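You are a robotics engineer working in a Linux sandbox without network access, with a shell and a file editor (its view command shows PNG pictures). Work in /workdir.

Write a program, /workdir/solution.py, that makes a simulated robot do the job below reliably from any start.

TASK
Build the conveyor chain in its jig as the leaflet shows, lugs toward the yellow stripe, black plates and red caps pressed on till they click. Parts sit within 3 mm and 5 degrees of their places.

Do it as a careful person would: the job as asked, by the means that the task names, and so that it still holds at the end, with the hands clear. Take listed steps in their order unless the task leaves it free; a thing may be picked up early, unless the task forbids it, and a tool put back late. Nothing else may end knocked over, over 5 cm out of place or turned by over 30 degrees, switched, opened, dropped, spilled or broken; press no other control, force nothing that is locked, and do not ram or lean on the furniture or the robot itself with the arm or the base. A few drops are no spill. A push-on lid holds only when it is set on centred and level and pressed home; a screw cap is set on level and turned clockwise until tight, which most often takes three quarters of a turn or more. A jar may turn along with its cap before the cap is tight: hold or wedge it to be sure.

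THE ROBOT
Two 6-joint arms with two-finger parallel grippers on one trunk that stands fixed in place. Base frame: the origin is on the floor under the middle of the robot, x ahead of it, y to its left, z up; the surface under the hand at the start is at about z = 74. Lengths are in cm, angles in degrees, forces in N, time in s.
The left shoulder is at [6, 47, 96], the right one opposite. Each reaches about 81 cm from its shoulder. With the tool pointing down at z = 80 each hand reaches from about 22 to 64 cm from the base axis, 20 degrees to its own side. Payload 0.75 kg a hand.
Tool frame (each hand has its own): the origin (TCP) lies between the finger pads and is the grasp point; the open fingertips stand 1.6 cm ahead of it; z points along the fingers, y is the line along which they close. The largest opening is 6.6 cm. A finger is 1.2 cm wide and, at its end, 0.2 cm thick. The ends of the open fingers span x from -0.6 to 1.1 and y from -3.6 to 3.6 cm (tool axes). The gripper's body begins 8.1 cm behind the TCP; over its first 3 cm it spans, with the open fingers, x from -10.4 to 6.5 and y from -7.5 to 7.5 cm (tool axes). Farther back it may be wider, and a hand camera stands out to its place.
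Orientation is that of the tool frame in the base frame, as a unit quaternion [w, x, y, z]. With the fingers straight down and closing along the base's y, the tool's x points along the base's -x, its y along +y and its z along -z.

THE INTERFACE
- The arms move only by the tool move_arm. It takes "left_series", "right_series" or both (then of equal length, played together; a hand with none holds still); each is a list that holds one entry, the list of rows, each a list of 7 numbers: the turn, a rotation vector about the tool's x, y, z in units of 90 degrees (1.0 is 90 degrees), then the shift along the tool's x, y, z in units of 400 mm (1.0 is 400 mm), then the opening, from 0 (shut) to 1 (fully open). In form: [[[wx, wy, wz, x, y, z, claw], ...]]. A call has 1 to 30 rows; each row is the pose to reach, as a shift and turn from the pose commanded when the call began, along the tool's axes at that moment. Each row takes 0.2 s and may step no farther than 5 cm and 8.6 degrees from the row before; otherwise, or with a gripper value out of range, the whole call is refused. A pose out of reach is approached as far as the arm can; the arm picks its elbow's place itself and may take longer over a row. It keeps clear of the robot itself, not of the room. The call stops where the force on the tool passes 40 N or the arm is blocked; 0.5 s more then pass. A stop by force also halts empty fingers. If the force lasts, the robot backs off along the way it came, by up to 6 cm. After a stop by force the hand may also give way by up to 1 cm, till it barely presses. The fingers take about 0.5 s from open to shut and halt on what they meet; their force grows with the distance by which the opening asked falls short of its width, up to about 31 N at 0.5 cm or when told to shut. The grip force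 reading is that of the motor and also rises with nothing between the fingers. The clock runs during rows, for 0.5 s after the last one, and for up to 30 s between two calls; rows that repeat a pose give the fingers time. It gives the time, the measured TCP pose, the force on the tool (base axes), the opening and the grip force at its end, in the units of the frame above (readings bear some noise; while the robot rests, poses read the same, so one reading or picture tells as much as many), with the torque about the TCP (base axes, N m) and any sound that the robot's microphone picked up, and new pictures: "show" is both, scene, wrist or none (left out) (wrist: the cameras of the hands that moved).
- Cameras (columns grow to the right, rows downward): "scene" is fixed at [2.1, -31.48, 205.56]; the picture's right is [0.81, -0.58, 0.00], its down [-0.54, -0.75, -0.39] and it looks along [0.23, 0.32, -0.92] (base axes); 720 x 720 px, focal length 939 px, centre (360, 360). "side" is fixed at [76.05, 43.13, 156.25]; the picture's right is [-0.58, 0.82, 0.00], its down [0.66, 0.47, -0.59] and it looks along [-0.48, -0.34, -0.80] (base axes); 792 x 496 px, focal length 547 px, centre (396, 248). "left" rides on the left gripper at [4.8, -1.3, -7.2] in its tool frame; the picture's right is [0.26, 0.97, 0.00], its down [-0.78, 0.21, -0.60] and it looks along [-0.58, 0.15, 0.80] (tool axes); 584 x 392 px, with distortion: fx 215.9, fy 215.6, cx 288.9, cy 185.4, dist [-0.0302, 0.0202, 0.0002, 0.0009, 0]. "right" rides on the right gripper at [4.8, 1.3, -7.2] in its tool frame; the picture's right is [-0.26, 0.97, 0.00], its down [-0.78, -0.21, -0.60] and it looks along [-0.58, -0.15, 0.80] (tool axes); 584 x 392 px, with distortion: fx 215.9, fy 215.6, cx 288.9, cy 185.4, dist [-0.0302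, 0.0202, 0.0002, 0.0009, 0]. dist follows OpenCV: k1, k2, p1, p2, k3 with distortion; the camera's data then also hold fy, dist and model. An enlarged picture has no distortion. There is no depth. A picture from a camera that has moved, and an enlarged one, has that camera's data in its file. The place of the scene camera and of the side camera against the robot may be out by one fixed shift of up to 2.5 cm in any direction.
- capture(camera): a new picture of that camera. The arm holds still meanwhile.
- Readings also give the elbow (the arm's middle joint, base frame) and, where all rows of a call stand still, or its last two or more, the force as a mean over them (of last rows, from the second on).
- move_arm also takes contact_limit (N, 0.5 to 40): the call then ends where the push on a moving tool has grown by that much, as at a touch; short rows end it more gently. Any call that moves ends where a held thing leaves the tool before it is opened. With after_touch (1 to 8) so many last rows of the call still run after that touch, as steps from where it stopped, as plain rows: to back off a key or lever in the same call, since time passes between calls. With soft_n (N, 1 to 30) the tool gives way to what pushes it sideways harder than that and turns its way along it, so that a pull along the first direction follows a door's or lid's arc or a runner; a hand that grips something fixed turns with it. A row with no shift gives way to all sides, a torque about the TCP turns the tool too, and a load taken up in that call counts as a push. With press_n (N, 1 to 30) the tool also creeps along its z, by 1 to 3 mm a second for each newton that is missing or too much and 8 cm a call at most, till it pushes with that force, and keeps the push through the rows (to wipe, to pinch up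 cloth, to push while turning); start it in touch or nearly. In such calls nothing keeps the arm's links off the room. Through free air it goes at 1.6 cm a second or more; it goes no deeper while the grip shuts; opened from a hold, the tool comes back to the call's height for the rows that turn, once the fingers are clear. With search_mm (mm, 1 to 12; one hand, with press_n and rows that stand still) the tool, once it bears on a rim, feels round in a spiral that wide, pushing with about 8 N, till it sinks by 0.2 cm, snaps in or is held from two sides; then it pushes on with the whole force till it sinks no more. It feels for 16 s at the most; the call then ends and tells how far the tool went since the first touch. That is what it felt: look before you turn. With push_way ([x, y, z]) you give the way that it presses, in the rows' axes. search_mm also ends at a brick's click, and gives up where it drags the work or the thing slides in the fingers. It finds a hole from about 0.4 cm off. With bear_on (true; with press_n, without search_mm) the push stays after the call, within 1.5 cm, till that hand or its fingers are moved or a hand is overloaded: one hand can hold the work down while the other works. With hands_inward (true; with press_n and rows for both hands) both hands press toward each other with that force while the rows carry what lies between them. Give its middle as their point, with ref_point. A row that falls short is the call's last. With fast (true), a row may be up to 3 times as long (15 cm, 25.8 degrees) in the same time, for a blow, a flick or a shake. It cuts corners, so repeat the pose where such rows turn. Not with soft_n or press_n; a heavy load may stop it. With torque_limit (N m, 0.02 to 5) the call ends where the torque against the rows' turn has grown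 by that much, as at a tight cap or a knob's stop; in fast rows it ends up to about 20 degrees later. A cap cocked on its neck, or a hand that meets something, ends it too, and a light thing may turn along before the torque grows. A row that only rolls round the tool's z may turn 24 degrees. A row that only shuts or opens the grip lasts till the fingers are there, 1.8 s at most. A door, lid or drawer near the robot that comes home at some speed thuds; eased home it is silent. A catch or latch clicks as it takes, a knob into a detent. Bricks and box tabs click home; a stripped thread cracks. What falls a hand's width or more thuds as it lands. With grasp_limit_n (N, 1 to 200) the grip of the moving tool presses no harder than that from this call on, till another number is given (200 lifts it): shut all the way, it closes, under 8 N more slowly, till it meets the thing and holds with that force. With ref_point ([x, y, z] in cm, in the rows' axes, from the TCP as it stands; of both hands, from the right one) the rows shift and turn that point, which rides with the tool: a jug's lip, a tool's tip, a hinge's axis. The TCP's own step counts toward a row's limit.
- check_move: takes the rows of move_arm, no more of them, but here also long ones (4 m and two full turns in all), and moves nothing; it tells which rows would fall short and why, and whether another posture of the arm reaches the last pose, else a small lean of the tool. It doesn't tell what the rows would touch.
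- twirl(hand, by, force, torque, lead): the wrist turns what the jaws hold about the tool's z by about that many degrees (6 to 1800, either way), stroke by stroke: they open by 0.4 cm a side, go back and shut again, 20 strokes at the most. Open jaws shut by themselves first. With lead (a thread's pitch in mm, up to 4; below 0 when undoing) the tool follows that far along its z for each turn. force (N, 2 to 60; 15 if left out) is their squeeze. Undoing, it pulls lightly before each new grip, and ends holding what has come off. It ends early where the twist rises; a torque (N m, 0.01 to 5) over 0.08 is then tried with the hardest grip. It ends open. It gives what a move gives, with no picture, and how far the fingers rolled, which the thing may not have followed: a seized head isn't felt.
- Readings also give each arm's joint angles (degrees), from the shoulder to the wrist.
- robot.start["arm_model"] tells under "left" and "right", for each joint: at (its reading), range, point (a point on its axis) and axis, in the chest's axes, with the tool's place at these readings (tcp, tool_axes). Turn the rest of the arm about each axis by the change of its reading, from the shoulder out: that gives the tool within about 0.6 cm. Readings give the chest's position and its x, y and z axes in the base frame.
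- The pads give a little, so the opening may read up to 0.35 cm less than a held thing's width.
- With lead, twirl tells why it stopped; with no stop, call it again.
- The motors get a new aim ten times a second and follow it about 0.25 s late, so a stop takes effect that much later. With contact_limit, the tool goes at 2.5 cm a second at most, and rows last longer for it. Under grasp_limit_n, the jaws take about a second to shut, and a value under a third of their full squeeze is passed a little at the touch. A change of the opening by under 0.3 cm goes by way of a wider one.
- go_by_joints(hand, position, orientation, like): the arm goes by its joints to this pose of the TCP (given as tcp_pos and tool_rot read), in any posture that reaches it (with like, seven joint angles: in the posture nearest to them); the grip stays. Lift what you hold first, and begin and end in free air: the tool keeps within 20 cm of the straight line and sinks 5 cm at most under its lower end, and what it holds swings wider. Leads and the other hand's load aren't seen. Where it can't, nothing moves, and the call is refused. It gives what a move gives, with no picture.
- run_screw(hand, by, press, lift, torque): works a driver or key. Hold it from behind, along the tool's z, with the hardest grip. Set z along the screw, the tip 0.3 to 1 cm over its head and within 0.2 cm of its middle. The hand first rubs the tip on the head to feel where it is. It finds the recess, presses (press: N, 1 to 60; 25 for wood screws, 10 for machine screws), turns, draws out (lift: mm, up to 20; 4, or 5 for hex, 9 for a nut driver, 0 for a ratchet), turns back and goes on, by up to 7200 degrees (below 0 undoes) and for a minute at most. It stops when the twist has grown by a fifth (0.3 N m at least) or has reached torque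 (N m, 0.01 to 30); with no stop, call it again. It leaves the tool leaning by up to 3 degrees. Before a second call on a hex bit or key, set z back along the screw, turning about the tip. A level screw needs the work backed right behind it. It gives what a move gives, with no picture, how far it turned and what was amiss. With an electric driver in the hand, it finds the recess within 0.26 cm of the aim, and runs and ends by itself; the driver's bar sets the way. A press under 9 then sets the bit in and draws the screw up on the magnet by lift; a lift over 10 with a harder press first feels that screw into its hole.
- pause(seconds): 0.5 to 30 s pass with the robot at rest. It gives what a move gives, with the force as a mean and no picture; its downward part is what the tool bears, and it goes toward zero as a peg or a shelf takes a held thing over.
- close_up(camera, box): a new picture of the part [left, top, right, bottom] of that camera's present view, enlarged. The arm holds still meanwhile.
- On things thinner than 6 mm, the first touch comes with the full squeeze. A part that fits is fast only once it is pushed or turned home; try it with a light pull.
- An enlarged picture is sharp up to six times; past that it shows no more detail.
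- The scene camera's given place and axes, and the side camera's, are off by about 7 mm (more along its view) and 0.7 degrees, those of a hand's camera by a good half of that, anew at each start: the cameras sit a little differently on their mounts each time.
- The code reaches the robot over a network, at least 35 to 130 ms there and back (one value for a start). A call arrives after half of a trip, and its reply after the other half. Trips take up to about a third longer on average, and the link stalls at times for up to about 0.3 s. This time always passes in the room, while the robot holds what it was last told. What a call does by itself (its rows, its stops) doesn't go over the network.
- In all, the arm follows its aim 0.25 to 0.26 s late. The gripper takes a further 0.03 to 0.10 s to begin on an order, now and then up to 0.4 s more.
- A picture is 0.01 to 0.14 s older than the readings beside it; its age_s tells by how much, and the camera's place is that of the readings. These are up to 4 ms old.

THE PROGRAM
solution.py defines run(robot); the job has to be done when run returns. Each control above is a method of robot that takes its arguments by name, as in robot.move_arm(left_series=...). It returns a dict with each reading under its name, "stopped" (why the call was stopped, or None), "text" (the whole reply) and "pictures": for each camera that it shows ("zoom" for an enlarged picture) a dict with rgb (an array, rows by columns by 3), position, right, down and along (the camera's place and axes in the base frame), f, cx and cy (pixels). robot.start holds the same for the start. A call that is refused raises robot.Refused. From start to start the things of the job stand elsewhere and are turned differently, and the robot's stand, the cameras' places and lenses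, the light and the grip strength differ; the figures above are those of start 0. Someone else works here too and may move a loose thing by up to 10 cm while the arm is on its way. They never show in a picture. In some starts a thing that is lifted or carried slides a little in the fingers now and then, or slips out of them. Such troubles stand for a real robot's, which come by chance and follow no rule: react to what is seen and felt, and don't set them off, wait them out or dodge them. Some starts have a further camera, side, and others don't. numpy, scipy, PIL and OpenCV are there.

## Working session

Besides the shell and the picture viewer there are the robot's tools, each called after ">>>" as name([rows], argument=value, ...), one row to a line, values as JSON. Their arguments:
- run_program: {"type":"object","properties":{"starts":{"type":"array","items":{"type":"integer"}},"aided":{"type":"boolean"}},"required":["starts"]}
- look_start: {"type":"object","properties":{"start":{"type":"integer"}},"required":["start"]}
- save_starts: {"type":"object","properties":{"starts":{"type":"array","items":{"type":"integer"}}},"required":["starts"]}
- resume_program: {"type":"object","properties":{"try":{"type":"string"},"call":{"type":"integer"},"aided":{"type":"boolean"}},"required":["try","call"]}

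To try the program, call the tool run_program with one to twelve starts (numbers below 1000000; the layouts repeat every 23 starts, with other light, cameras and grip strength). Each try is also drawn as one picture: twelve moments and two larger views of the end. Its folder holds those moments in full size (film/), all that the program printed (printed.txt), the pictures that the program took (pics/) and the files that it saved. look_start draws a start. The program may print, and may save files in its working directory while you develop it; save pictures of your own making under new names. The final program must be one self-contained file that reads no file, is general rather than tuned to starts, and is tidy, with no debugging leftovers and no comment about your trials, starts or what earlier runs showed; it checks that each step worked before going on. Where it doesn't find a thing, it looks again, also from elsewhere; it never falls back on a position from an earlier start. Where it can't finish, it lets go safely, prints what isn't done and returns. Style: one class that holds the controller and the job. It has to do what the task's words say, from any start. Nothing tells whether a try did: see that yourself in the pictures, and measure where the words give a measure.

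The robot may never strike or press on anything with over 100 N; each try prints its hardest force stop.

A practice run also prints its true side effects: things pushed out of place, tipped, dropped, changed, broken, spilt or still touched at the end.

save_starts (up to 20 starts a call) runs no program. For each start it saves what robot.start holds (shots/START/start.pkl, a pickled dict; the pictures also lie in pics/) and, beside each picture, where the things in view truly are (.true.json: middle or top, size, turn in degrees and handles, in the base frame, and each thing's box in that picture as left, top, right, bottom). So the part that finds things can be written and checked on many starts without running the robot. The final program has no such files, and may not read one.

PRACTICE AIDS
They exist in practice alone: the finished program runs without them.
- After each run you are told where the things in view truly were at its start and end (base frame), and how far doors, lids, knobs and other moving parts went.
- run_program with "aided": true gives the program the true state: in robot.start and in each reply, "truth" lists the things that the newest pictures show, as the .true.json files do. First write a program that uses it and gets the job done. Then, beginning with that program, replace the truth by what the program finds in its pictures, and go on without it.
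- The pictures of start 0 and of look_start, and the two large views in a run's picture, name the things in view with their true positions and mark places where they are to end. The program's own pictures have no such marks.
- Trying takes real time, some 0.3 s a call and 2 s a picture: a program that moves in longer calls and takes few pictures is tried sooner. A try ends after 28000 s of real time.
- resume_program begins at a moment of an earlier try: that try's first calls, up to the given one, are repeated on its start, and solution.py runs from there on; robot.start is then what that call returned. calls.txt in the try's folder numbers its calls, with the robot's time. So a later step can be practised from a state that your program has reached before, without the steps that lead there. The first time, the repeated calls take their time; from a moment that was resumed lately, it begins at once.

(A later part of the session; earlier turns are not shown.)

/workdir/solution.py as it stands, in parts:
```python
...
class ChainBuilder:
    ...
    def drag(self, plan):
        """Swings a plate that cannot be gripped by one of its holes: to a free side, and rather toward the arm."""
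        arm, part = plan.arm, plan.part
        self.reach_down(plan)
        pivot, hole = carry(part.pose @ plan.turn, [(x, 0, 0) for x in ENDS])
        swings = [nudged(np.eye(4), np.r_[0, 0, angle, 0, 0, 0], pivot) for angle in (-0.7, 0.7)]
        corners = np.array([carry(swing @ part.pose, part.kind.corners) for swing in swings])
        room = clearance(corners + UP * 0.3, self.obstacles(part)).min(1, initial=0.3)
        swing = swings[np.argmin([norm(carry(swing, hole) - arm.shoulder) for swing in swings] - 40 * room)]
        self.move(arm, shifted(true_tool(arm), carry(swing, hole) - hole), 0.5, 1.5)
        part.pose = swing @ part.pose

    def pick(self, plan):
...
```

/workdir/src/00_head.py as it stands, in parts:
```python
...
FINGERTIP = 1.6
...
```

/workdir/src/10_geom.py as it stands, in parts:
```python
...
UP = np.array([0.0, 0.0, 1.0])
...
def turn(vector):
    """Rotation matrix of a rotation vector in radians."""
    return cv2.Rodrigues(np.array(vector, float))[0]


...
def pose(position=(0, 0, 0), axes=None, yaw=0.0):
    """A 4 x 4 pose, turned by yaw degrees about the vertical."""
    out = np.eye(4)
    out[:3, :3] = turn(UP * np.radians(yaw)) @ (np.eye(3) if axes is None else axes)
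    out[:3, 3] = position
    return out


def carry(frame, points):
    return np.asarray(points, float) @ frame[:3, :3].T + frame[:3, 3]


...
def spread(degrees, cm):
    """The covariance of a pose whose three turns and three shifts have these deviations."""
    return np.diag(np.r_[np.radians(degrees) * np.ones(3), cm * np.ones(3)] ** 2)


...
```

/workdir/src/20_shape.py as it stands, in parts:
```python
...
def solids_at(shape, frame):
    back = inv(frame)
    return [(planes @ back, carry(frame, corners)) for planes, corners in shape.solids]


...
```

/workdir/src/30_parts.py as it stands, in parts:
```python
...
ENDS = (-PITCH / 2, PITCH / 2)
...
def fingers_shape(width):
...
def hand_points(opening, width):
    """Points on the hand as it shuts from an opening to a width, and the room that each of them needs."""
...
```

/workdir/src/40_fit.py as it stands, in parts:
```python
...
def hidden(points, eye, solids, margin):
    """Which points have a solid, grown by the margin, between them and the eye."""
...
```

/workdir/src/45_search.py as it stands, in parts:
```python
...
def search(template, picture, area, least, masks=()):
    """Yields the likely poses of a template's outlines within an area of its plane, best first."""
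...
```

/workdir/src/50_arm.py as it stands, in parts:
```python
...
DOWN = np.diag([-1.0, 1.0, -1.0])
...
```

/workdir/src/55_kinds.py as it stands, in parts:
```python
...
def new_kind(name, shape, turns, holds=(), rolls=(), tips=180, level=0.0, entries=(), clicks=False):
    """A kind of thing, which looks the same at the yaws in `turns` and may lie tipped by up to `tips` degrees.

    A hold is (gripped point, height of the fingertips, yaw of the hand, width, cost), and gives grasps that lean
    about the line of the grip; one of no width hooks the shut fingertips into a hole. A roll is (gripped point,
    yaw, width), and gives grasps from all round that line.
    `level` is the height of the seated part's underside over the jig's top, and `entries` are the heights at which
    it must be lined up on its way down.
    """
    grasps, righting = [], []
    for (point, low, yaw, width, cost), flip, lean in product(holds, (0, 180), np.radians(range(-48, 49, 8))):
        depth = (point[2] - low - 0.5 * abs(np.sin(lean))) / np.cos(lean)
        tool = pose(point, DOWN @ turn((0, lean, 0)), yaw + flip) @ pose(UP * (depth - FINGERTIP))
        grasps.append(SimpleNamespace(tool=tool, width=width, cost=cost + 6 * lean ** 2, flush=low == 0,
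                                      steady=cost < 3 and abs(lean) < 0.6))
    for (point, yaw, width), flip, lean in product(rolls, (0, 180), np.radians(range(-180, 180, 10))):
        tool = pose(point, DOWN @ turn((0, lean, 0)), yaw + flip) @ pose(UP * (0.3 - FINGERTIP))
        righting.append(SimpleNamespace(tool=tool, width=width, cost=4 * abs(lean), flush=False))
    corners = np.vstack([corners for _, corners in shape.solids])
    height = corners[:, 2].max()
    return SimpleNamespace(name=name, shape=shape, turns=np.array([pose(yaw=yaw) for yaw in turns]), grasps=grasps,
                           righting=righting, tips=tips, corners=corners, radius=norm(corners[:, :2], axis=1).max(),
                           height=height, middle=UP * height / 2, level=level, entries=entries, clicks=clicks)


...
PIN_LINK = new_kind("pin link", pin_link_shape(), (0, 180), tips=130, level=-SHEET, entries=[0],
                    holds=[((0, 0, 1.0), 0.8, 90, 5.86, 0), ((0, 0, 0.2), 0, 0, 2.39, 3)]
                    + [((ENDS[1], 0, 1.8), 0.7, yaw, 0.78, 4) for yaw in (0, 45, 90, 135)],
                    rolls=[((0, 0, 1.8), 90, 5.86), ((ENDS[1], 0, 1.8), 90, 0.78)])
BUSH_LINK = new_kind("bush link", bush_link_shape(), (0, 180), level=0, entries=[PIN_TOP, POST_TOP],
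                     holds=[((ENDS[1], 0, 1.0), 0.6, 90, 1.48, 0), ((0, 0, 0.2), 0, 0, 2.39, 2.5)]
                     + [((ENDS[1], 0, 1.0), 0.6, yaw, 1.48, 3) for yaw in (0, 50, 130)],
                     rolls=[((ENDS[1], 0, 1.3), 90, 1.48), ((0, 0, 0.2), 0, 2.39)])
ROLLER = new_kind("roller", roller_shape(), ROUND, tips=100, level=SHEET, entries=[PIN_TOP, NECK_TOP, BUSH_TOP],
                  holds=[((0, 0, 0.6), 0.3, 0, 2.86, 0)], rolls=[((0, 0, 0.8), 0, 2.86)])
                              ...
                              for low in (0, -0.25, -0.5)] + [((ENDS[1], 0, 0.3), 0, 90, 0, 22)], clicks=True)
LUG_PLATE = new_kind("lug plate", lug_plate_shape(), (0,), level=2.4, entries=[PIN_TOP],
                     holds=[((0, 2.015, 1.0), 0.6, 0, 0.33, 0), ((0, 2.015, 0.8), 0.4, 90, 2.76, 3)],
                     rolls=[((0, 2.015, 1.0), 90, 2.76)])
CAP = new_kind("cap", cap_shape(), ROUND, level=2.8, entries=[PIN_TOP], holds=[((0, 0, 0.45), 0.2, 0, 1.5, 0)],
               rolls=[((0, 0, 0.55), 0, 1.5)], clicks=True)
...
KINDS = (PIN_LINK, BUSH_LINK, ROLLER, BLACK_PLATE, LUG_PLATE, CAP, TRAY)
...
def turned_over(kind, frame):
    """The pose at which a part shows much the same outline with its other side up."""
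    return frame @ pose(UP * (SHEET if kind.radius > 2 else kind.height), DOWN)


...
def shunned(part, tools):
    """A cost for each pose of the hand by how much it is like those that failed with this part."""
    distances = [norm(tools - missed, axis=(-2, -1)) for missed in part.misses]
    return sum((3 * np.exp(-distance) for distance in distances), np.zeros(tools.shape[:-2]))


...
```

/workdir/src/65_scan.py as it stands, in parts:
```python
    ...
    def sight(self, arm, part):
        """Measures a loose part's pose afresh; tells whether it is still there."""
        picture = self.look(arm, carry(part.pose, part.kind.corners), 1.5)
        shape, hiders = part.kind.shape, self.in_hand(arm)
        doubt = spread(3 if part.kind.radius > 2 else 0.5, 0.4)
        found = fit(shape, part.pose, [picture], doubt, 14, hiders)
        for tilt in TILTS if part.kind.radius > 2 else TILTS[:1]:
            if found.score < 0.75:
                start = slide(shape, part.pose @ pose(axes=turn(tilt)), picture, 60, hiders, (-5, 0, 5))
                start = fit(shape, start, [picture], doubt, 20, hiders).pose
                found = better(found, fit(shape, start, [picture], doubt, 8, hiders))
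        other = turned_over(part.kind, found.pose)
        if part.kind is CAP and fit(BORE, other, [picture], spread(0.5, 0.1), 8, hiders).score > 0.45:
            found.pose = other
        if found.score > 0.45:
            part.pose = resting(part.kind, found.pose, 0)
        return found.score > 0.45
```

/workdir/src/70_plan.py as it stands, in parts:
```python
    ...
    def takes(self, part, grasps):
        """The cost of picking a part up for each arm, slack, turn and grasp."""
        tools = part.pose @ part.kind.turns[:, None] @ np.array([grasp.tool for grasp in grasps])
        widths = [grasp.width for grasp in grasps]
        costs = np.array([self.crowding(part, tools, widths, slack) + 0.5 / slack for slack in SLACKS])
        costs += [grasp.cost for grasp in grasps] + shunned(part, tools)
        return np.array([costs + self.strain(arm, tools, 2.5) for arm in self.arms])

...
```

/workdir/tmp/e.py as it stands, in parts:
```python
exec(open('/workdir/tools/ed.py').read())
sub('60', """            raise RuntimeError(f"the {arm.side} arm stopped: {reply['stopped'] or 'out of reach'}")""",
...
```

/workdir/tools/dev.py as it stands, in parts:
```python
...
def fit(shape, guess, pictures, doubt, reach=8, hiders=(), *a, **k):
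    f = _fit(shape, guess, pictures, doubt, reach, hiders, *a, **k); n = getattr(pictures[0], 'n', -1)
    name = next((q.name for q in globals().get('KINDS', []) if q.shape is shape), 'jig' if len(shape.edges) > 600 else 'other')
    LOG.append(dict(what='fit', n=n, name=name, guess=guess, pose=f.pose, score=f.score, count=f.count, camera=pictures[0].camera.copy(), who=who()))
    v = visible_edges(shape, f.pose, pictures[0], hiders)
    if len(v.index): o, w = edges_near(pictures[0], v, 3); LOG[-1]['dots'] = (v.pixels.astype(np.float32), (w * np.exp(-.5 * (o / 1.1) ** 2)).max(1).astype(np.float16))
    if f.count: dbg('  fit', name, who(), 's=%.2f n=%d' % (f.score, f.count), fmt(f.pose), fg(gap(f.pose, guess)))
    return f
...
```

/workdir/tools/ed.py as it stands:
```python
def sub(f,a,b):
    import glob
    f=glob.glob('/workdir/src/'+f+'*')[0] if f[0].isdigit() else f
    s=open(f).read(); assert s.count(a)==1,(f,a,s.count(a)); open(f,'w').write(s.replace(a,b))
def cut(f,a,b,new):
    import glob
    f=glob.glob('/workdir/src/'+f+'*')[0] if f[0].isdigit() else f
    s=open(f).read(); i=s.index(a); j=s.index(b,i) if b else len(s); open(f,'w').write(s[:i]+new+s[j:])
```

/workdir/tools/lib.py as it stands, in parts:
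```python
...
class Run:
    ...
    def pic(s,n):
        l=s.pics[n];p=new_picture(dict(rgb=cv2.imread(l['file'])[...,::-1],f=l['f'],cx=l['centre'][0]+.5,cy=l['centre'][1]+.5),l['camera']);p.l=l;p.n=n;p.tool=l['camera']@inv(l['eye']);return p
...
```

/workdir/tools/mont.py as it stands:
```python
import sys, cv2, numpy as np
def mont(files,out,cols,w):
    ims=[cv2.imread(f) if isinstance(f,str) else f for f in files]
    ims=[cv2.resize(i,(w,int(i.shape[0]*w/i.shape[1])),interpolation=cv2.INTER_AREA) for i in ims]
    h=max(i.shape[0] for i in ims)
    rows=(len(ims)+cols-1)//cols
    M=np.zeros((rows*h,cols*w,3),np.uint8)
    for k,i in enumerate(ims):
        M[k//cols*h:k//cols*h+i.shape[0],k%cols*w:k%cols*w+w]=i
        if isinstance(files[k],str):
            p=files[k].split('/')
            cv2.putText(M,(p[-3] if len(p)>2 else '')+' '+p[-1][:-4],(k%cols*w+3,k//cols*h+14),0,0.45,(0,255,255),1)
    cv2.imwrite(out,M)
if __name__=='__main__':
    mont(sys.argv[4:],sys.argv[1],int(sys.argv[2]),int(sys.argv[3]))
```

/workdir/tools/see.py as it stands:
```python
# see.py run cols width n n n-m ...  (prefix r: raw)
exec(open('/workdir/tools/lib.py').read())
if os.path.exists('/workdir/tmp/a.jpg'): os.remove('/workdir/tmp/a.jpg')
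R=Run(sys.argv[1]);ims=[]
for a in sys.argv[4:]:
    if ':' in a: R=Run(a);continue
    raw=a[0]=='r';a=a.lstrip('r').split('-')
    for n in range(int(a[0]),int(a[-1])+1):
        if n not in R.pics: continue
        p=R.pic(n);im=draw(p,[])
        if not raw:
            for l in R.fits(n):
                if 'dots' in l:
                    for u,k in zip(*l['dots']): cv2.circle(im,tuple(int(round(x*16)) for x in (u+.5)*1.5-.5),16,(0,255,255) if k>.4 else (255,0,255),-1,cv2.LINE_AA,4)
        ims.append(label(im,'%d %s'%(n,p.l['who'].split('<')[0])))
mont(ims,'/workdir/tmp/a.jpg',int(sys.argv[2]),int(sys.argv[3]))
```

```bash
cd /workdir; cat > tmp/t1.py <<'E'
exec(open('/workdir/tools/lib.py').read())
def chk(shape,point,yaw,width):
    for flip in (0,180):
        s=''
        for lean in np.radians(range(-180,180,10)):
            tool = pose(point, DOWN @ turn((0, lean, 0)), yaw + flip) @ pose(UP * (0.3 - FINGERTIP))
            pts=carry(tool, hand_points(width+0.7, width+0.5)[0][:108])
            s+='X' if hidden(pts, carry(tool, -UP*50), shape.solids, 0.0).any() else 'x' if hidden(pts, carry(tool, -UP*50), shape.solids, 0.12).any() else '.'
            if round(np.degrees(lean))%90==80: s+=' '
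        print('  ',flip,s)
for name,k,rolls in (('pin',PIN_LINK,[((0, 0, 1.8), 90, 5.86), ((ENDS[1], 0, 1.8), 90, 0.78)]),
  ('bush',BUSH_LINK,[((ENDS[1], 0, 1.3), 90, 1.48),((ENDS[1], 0, 1.65), 90, 1.48), ((0, 0, 0.2), 0, 2.39)]),
  ('roller',ROLLER,[((0, 0, 0.8), 0, 2.86)]),('lug',LUG_PLATE,[((0, 2.015, 1.0), 90, 2.76)]),('cap',CAP,[((0, 0, 0.55), 0, 1.5)])):
    for r in rolls:
        print(name,r); chk(k.shape,*r)
E
python3 tmp/t1.py; grep -h "PLAN" runs/033_start147/log.txt | sed -n 3,24p | cut -c1-200
```

```text
pin ((0, 0, 1.8), 90, 5.86)
   0 XXXXXXX.. ......... ......... ..xXXXXXX 
   180 XXXXXXX.. ......... ......... ..xXXXXXX 
pin ((2.54, 0, 1.8), 90, 0.78)
   0 XXXXXXXx. ......... ......... .xXXXXXXX 
   180 XXXXXXXx. ......... ......... .xXXXXXXX 
bush ((2.54, 0, 1.3), 90, 1.48)
   0 XXXXXXXXX x........ ......... xXXXXXXXX 
   180 XXXXXXXXX x........ ......... xXXXXXXXX 
bush ((2.54, 0, 1.65), 90, 1.48)
   0 XXXXXXXX. ......... ......... .XXXXXXXX 
   180 XXXXXXXX. ......... ......... .XXXXXXXX 
bush ((0, 0, 0.2), 0, 2.39)
   0 ......... ......... ......... ......... 
   180 ......... ......... ......... ......... 
roller ((0, 0, 0.8), 0, 2.86)
   0 ......... ......... ......... ......... 
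   180 ......... ......... ......... ......... 
lug ((0, 2.015, 1.0), 90, 2.76)
   0 XXXXXXXXX Xx....... ......... ........x 
   180 ......... ......... .......xX XXXXXXXXX 
cap ((0, 0, 0.55), 0, 1.5)
   0 ......... ......... ......... ......... 
   180 ......... ......... ......... ......... 
[152] PLAN bush link [0, 1] left cost 1.0 (28.10 44.48 74.00 y49.9 t0.0) tool (29.87 46.32 76.25 y-40.1 t8.0) w 1.48 3.08 True (38.16 18.49 76.00 y-89.0 t0.0)
[185] PLAN bush link [2, 3] left cost 0.7 (28.43 22.70 74.00 y-70.0 t0.0) tool (29.47 20.37 76.25 y20.0 t8.0) w 1.48 3.08 True (38.33 8.33 76.00 y-89.0 t0.0)
[217] PLAN bush link [4, 5] left cost 1.7 (21.09 36.50 74.00 y-71.5 t0.0) tool (22.43 34.27 76.27 y18.5 t24.0) w 1.48 3.08 True (38.51 -1.83 76.00 y-89.0 t0.0)
[240] PLAN bush link [4, 5] left cost 10.5 (24.00 35.17 74.88 y30.7 t105.4) tool (25.66 37.24 75.94 y-58.5 t14.9) w 1.48 2.1799999999999997 False False
[254] PLAN bush link [4, 5] left cost 12.1 (23.89 35.08 75.14 y31.0 t103.8) tool (25.67 36.95 76.14 y-57.4 t26.4) w 1.48 3.08 False False
[269] PLAN bush link [4, 5] left cost 12.3 (23.92 35.04 75.30 y30.3 t105.2) tool (25.73 36.92 76.21 y121.0 t24.8) w 1.48 2.1799999999999997 False False
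[285] PLAN bush link [4, 5] left cost 13.7 (24.01 35.08 75.24 y30.1 t104.1) tool (25.76 37.14 76.17 y120.1 t15.9) w 1.48 2.1799999999999997 False False
[296] PLAN bush link [4, 5] left cost 14.3 (24.01 35.09 75.25 y30.0 t104.0) tool (25.86 36.96 76.11 y-59.9 t26.0) w 1.48 3.08 False False
[309] PLAN bush link [4, 5] left cost 16.4 (23.96 35.03 75.39 y29.3 t105.1) tool (25.82 36.89 76.24 y119.5 t24.9) w 1.48 2.1799999999999997 False False
[322] PLAN bush link [4, 5] left cost 16.1 (24.04 35.04 75.23 y29.1 t104.1) tool (26.02 36.71 75.96 y-61.1 t35.9) w 1.48 3.08 False False
[335] PLAN bush link [4, 5] left cost 18.9 (23.97 34.92 75.31 y29.1 t104.8) tool (25.73 36.95 76.28 y-60.6 t15.2) w 1.48 2.1799999999999997 False False
[347] PLAN bush link [4, 5] left cost 22.0 (23.92 35.01 75.14 y29.7 t104.5) tool (25.71 36.84 76.18 y-58.2 t25.8) w 1.48 3.08 False False
[361] PLAN bush link [4, 5] left cost 19.5 (23.95 35.00 75.34 y29.0 t105.2) tool (25.81 36.85 76.22 y119.4 t24.8) w 1.48 2.1799999999999997 False False
[377] PLAN bush link [4, 5] left cost 21.0 (24.07 35.03 75.24 y28.9 t104.1) tool (26.06 36.70 75.96 y118.7 t35.9) w 1.48 3.08 False False
[388] PLAN bush link [4, 5] left cost 20.6 (24.09 34.99 75.08 y28.9 t99.9) tool (26.11 36.61 75.84 y-61.5 t40.1) w 1.48 3.08 False False
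[401] PLAN bush link [4, 5] left cost 22.5 (24.00 34.96 75.34 y28.8 t104.7) tool (25.68 37.18 76.31 y118.9 t5.3) w 1.48 3.08 False False
[406] PLAN bush link [4, 5] left cost 23.4 (24.05 35.09 75.35 y28.5 t104.1) tool (25.72 37.28 76.38 y-61.4 t6.0) w 1.48 2.1799999999999997 False False
[420] PLAN bush link [4, 5] left cost 26.0 (23.96 35.08 75.16 y29.5 t102.9) tool (25.59 37.27 76.25 y119.8 t7.4) w 1.48 3.08 False False
```

```bash
cd /workdir; W=190 ./lg 033:154 540 625 'fit|miss' | grep -E "PLAN|TROUBLE|REPLY|land<reach_down" | head -40
```

```text
[548] REPLY None {'heard': 'snap'}
[556] PLAN black plate [4, 5] left cost 16.3 (47.93 33.85 74.52 y24.3 t10.0) tool (48.63 33.95 75.66 y-160.1 t25.5) w 2.39 3.99 True (42.52 -0.49 78.00 y-89.0 t0.0)
[564] l land<reach_down<pick 9 (48.89 34.01 76.03 y-160.0 t26.9) lag [ 0.4 0.9 0.7 0.6 -0.9 -0. ] F [-5.7, 0.9, 15.4] w 3.9
[564] TROUBLE the fingers did not get down to the black plate
[566] PLAN black plate [4, 5] left cost 16.0 (48.13 34.04 74.36 y24.0 t9.2) tool (48.71 34.05 75.77 y19.9 t26.4) w 2.39 3.99 True (42.52 -0.49 78.00 y-89.0 t0.0)
[575] l land<reach_down<pick 9 (49.19 33.36 76.62 y13.2 t28.4) lag [ 0.7 1.3 0.8 0.1 -0.7 -0.6] F [-4.6, -1.7, 19.4] w 4.1
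[575] TROUBLE the fingers did not get down to the black plate
[577] PLAN black plate [4, 5] left cost 19.5 (48.26 33.85 74.32 y20.3 t13.4) tool (47.98 33.34 75.95 y-163.5 t21.1) w 2.39 3.99 True (42.52 -0.49 78.00 y-89.0 t0.0)
[587] l land<reach_down<pick 9 (48.26 33.25 76.61 y-160.7 t20.5) lag [ 0.5 1.3 0.9 0.3 -1.2 -0.3] F [-4.1, -1.4, 19.8] w 4.1
[587] TROUBLE the fingers did not get down to the black plate
[589] PLAN black plate [4, 5] left cost 19.9 (48.34 33.98 74.35 y22.7 t11.2) tool (48.15 33.65 75.50 y19.5 t20.2) w 2.39 3.09 True (42.52 -0.49 78.00 y-89.0 t0.0)
[598] l land<reach_down<pick 9 (48.23 33.43 76.10 y19.3 t20.0) lag [ 0.5 0.8 1.1 0.5 -1.4 -0.6] F [-4.6, 0.1, 17.3] w 2.98
[598] TROUBLE the fingers did not get down to the black plate
[600] PLAN black plate [4, 5] left cost 21.0 (48.32 33.98 74.35 y22.7 t11.5) tool (48.27 33.71 75.48 y-158.9 t14.2) w 2.39 3.09 True (42.52 -0.49 78.00 y-89.0 t0.0)
[609] l land<reach_down<pick 9 (48.34 33.65 75.99 y-157.6 t14.1) lag [ 0.3 0.9 0.8 0.5 -0.9 -0.4] F [-3.2, 0.5, 15.9] w 3.01
[609] TROUBLE the fingers did not get down to the black plate
[611] PLAN black plate [4, 5] left cost 20.4 (48.31 34.04 74.36 y24.1 t10.9) tool (49.07 34.09 75.77 y21.0 t20.2) w 2.39 3.99 True (42.52 -0.49 78.00 y-89.0 t0.0)
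[621] l land<reach_down<pick 9 (49.09 33.88 76.19 y21.6 t20.8) lag [ 0.5 0.7 0.7 0.2 -0.6 0. ] F [0.4, -1.6, 13.5] w 3.9
```

```bash
cd /workdir; python3 tools/see.py 033:154 3 520 556-590 | tail -2
```

```text
(no output)
```

View /workdir/tmp/a.jpg

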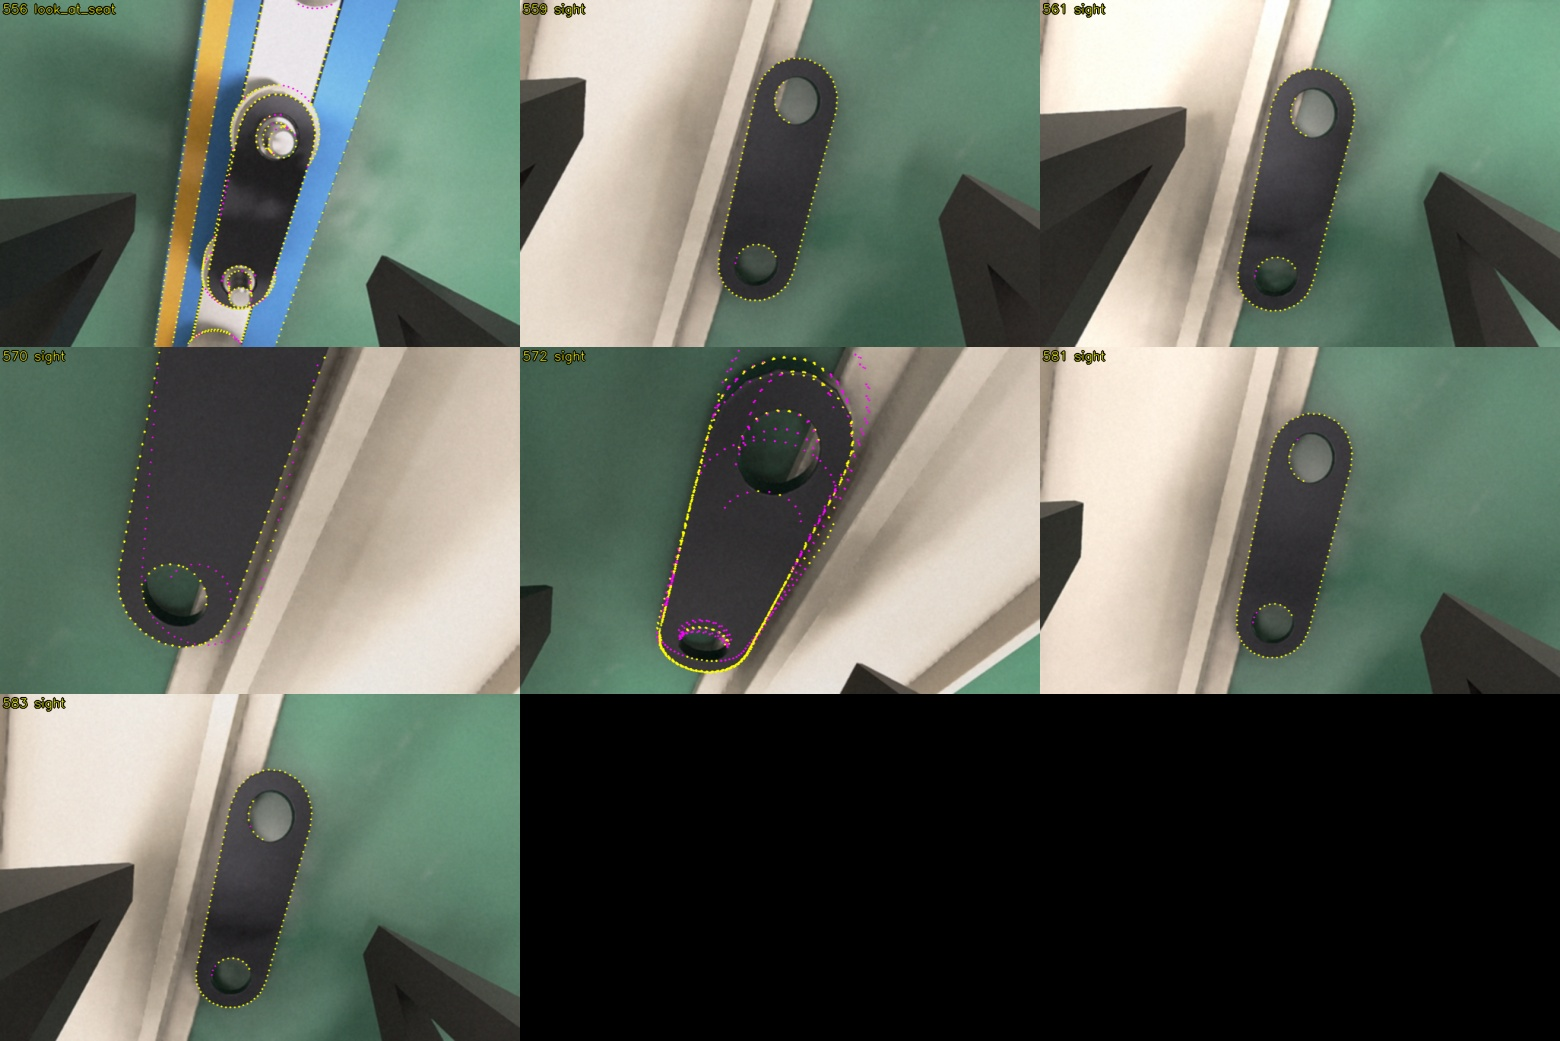

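```bash
cd /workdir; python3 - <<'E'
import glob,re
for f in sorted(glob.glob('runs/0[23]*/log.txt')):
    if int(f[5:8])<24: continue
    L=[l for l in open(f) if re.search('PLAN|TROUBLE|SEATED',l)]
    out=[]
    for a,b in zip(L,L[1:]+['']):
        m=re.search(r'PLAN (\w+ ?\w*) \[.*cost ([\d.]+).* w ([\d.]+) [\d.]+ (\w+)',a)
        if m and float(m[2])>11 and m[1].startswith('black'):
            out.append('%s%s%s:%s'%(m[2],'H' if m[3]=='0' else '', '' if m[4]=='True' else '>','X' if 'TROUBLE' in b else 'ok' if 'SEATED' in b else 'p'))
    if out: print(f[5:-8],' '.join(out))
E
```

```text
024_start31 11.3:ok
026_start33 15.5:ok
026_start35 20.9:ok
026_start37 14.0>:p
026_start38 16.8>:p
026_start39 20.0:X 13.0:X 14.9:X 15.3:X 16.5:ok
026_start41 34.8>:p
026_start42 23.9>:p
026_start47 15.6>:p
027_start49 15.4:ok
027_start54 12.4:ok
028_start62 67.3>:X 60.5:p 60.5:p 71.2>:p 72.0>:p 66.9:X 74.4>:p 60.4:p 60.4:p 60.4:p 60.4:p
028_start70 71.4>:X 74.6:p 60.5:p 66.9:p 69.2>:p 68.9>:p 60.4:p 63.1:p 60.4:p 66.9>:X
029_start70 79.3>:p 26.5>:p 78.2>:p 27.0>:X 28.4>:p 77.8>:p 26.0>:p 27.8>:p 27.0>:p 26.4>:X 29.0>:p
030_start56 15.4:ok
030_start58 19.5:ok
030_start61 15.0>:p
030_start64 18.5:ok
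030_start65 24.6>:p
030_start72 15.3:ok
031_start56 37.6H>:X 350.8H>:X 31.7H>:X 30.3H>:p 95.9H>:p 443.0H>:p 428.8H>:p 29.2H>:p
031_start60 30.0H>:p 31.7H>:p 30.7H>:p 29.3H>:p 32.4H>:p 28.9H>:p
031_start72 31.0H>:p 32.9H>:p 30.6H>:p 29.2H>:p 31.5H>:p 30.1H>:p
032_start116 14.4>:p 16.9>:p
032_start118 15.2:ok
032_start123 13.8:ok
032_start127 24.0:ok
032_start131 18.9:X 18.7:ok
032_start134 25.6>:p
033_start139 12.6>:p
033_start146 16.2:ok
033_start153 12.2:ok 17.6:ok
033_start154 16.3:X 16.0:X 19.5:X 19.9:X 21.0:X 20.4:ok
```

```bash
cd /workdir; cat > tmp/t2.py <<'E'
exec(open('/workdir/tools/lib.py').read())
D=[]
for d in sorted(glob.glob('runs/03[023]_*')):
    name=d[5:].replace('_start',':')
    try: R=Run(name)
    except Exception as e: continue
    seen={}
    for l in R.log:
        if l['what']=='fit' and l['name']=='lug plate' and l['who'].startswith('sight') and l['n'] in R.pics:
            if l['n'] not in seen or l['score']>seen[l['n']]['score']+.12: seen[l['n']]=l
    for n,l in seen.items():
        p=R.pic(n); hid=solids_at(fingers_shape(p.l['width']),p.tool)
        o=fit(LUG_PLATE.shape,l['pose']@pose(yaw=180),[p],spread(3,.4),14,hid)
        D.append((o.score-l['score'],name,n,l['score'],o.score))
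D.sort(reverse=True)
print(len(D))
for x in D[:45]: print('%.2f %s %d %.2f %.2f'%x, end=' | ')
E
python3 tmp/t2.py
```

```text
249
0.35 033:154 878 0.50 0.84 | 0.31 033:154 817 0.56 0.87 | 0.29 033:154 717 0.55 0.84 | 0.28 033:154 792 0.53 0.81 | 0.28 033:154 745 0.56 0.83 | 0.25 033:154 794 0.50 0.75 | 0.25 033:154 779 0.60 0.85 | 0.24 033:154 781 0.58 0.82 | 0.23 033:154 701 0.59 0.83 | 0.23 033:154 852 0.59 0.82 | 0.23 033:154 854 0.59 0.82 | 0.22 033:154 772 0.51 0.73 | 0.22 033:154 728 0.58 0.80 | 0.22 033:154 838 0.58 0.80 | 0.22 033:154 819 0.64 0.86 | 0.22 033:154 756 0.59 0.81 | 0.21 033:154 758 0.57 0.78 | 0.20 033:154 703 0.61 0.81 | 0.20 033:154 743 0.64 0.83 | 0.20 033:154 715 0.64 0.83 | 0.19 033:154 730 0.59 0.78 | 0.19 033:154 831 0.53 0.72 | 0.19 033:154 840 0.60 0.79 | 0.19 033:154 881 0.56 0.75 | 0.17 033:154 866 0.60 0.77 | 0.16 033:154 868 0.65 0.81 | 0.16 033:154 829 0.59 0.75 | 0.16 033:154 770 0.57 0.73 | 0.12 033:154 805 0.64 0.76 | 0.08 033:154 807 0.66 0.73 | 0.00 033:146 770 0.00 0.00 | -0.07 033:144 763 0.69 0.62 | -0.09 033:146 778 0.64 0.55 | -0.09 032:117 697 0.68 0.59 | -0.10 030:57 632 0.79 0.69 | -0.10 030:76 619 0.85 0.75 | -0.10 033:151 574 0.69 0.59 | -0.10 033:146 835 0.65 0.54 | -0.11 033:140 610 0.63 0.52 | -0.11 032:123 692 0.65 0.54 | -0.11 032:121 622 0.86 0.75 | -0.11 033:144 785 0.87 0.76 | -0.11 030:59 656 0.78 0.67 | -0.11 032:118 553 0.77 0.66 | -0.12 030:76 599 0.85 0.73 | 
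```

```bash
cd /workdir; python3 - <<'E'
exec(open('/workdir/tools/ed.py').read())
sub('55',"rolls=[((ENDS[1], 0, 1.3), 90, 1.48)","rolls=[((ENDS[1], 0, 1.65), 90, 1.48)")
sub('55',"""        righting.append(SimpleNamespace(tool=tool, width=width, cost=4 * abs(lean), flush=False))
""","""        fingers = carry(tool, hand_points(width + 0.7, width + 0.5)[0])
        if not hidden(fingers, carry(tool, -UP * 50), shape.solids, 0.1).any():
            righting.append(SimpleNamespace(tool=tool, width=width, cost=4 * abs(lean), flush=False))
""")
sub('65',"""        other = turned_over(part.kind, found.pose)
""","""        if part.kind is LUG_PLATE:
            turned = fit(shape, found.pose @ pose(yaw=180), [picture], doubt, 14, hiders)
            found = max(found, turned, key=lambda one: one.score)
        other = turned_over(part.kind, found.pose)
""")
sub('70',"""        costs += [grasp.cost for grasp in grasps] + shunned(part, tools)
""","""        costs += [grasp.cost + 2.5 * len(part.misses) * (grasp.width > 0) for grasp in grasps] + shunned(part, tools)
""")
E
python3 - <<'E'
exec(open('/workdir/tools/lib.py').read())
for k in KINDS: print(k.name,len(k.grasps),len(k.righting), Counter((g.width) for g in k.righting), {w:round(np.degrees(max(g.cost for g in k.righting if g.width==w)/4)) for w in set(g.width for g in k.righting)})
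E
cat tmp/d3.py tmp/d6.py; ls tools tmp
```

```text
pin link 156 84 Counter({5.86: 44, 0.78: 40}) {0.78: 100, 5.86: 110}
bush link 130 112 Counter({2.39: 72, 1.48: 40}) {1.48: 100, 2.39: 180}
roller 26 72 Counter({2.86: 72}) {2.86: 180}
black plate 260 0 Counter() {}
lug plate 52 50 Counter({2.76: 50}) {2.76: 180}
cap 26 72 Counter({1.5: 72}) {1.5: 180}
tray 0 0 Counter() {}
DROPS=range(20); SEATS[:]=SEATS[:3]
# practice: let parts fall on purpose, to exercise the recovery
_insert = ChainBuilder.insert
def insert(self, arm, seat, turned):
    rng = STATE.setdefault('rng', np.random.default_rng(int(abs(self.robot.start['left_tcp_pos'][0] * 1000 + self.jig[0, 1] * 1e6))))
    done = STATE.setdefault('dropped', [])
    k = [s is seat for s in SEATS].index(True)
    if k in DROPS and k not in done:
        done.append(k)
        T = self.over_seat(arm, seat, turned, 8)
        T = shifted(T, np.r_[rng.uniform(-4.5, 4.5), rng.uniform(0, 5) * arm.sign, 0])
        if rng.random() < .4: T = nudged(T, np.r_[self.jig[:3, 0] * rng.uniform(.3, .6), 0, 0, 0], T[:3, 3])
        self.travel(arm, T)
        dbg('NOTE drop')
        arm.opening = FULL_OPENING; self.send(arm, [arm.aim]); self.set_opening(arm, 0)
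    return _insert(self, arm, seat, turned)
ChainBuilder.insert = insert
DROPS=(1,3,7,12,14,17)
# practice: let parts fall on purpose, to exercise the recovery
_insert = ChainBuilder.insert
def insert(self, arm, seat, turned):
    rng = STATE.setdefault('rng', np.random.default_rng(int(abs(self.robot.start['left_tcp_pos'][0] * 1000 + self.jig[0, 1] * 1e6))))
    done = STATE.setdefault('dropped', [])
    k = [s is seat for s in SEATS].index(True)
    if k in DROPS and k not in done:
        done.append(k)
        T = self.over_seat(arm, seat, turned, 8)
        T = shifted(T, np.r_[rng.uniform(-4.5, 4.5), rng.uniform(0, 5) * arm.sign, 0])
        if rng.random() < .4: T = nudged(T, np.r_[self.jig[:3, 0] * rng.uniform(.3, .6), 0, 0, 0], T[:3, 3])
        self.travel(arm, T)
        dbg('NOTE drop')
        arm.opening = FULL_OPENING; self.send(arm, [arm.aim]); self.set_opening(arm, 0)
    return _insert(self, arm, seat, turned)
ChainBuilder.insert = insert
tmp:
a.jpg
a.png
a1.py
a2.py
a3.py
a4.py
a5.py
a6.py
a7.py
a8.py
a9.py
b.jpg
b1.py
b2.py
b3.py
b4.py
b5.py
b6.py
c.jpg
c1.py
caldata.pkl
caldata2.pkl
d1.py
d3.py
d6.py
deaf.py
drop.py
e.py
e1.py
e2.py
e3.py
e4.py
e5.py
g1.py
g2.py
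g3.py
g4.py
g4b.py
g5.py
g6.py
g7.py
g8.py
hook.py
i1.py
i2.py
job1.py
k1.pkl
k1.py
kin0.pkl
kin23.pkl
kin46.pkl
kin69.pkl
log.txt
o1
o2
o3
o4
one.py
study.py
t.py
t1.py
t2.py
three.py
web.py
x1.py
x2.py
x3.py

tools:
dev.py
ed.py
entries.py
exam.py
exlib.py
geo.py
grips.py
kin.py
lib.py
mont.py
mv.py
see.py
slides.py
tries.py
```

```bash
cd /workdir; python3 - <<'E'
exec(open('/workdir/tools/ed.py').read())
sub('75',"        part.pose = swing @ part.pose\n","        part.pose, part.misses = swing @ part.pose, []\n")
E
./mk; python3 -c "import ast;ast.parse(open('solution.py').read())"
```

```text
(no output)
```

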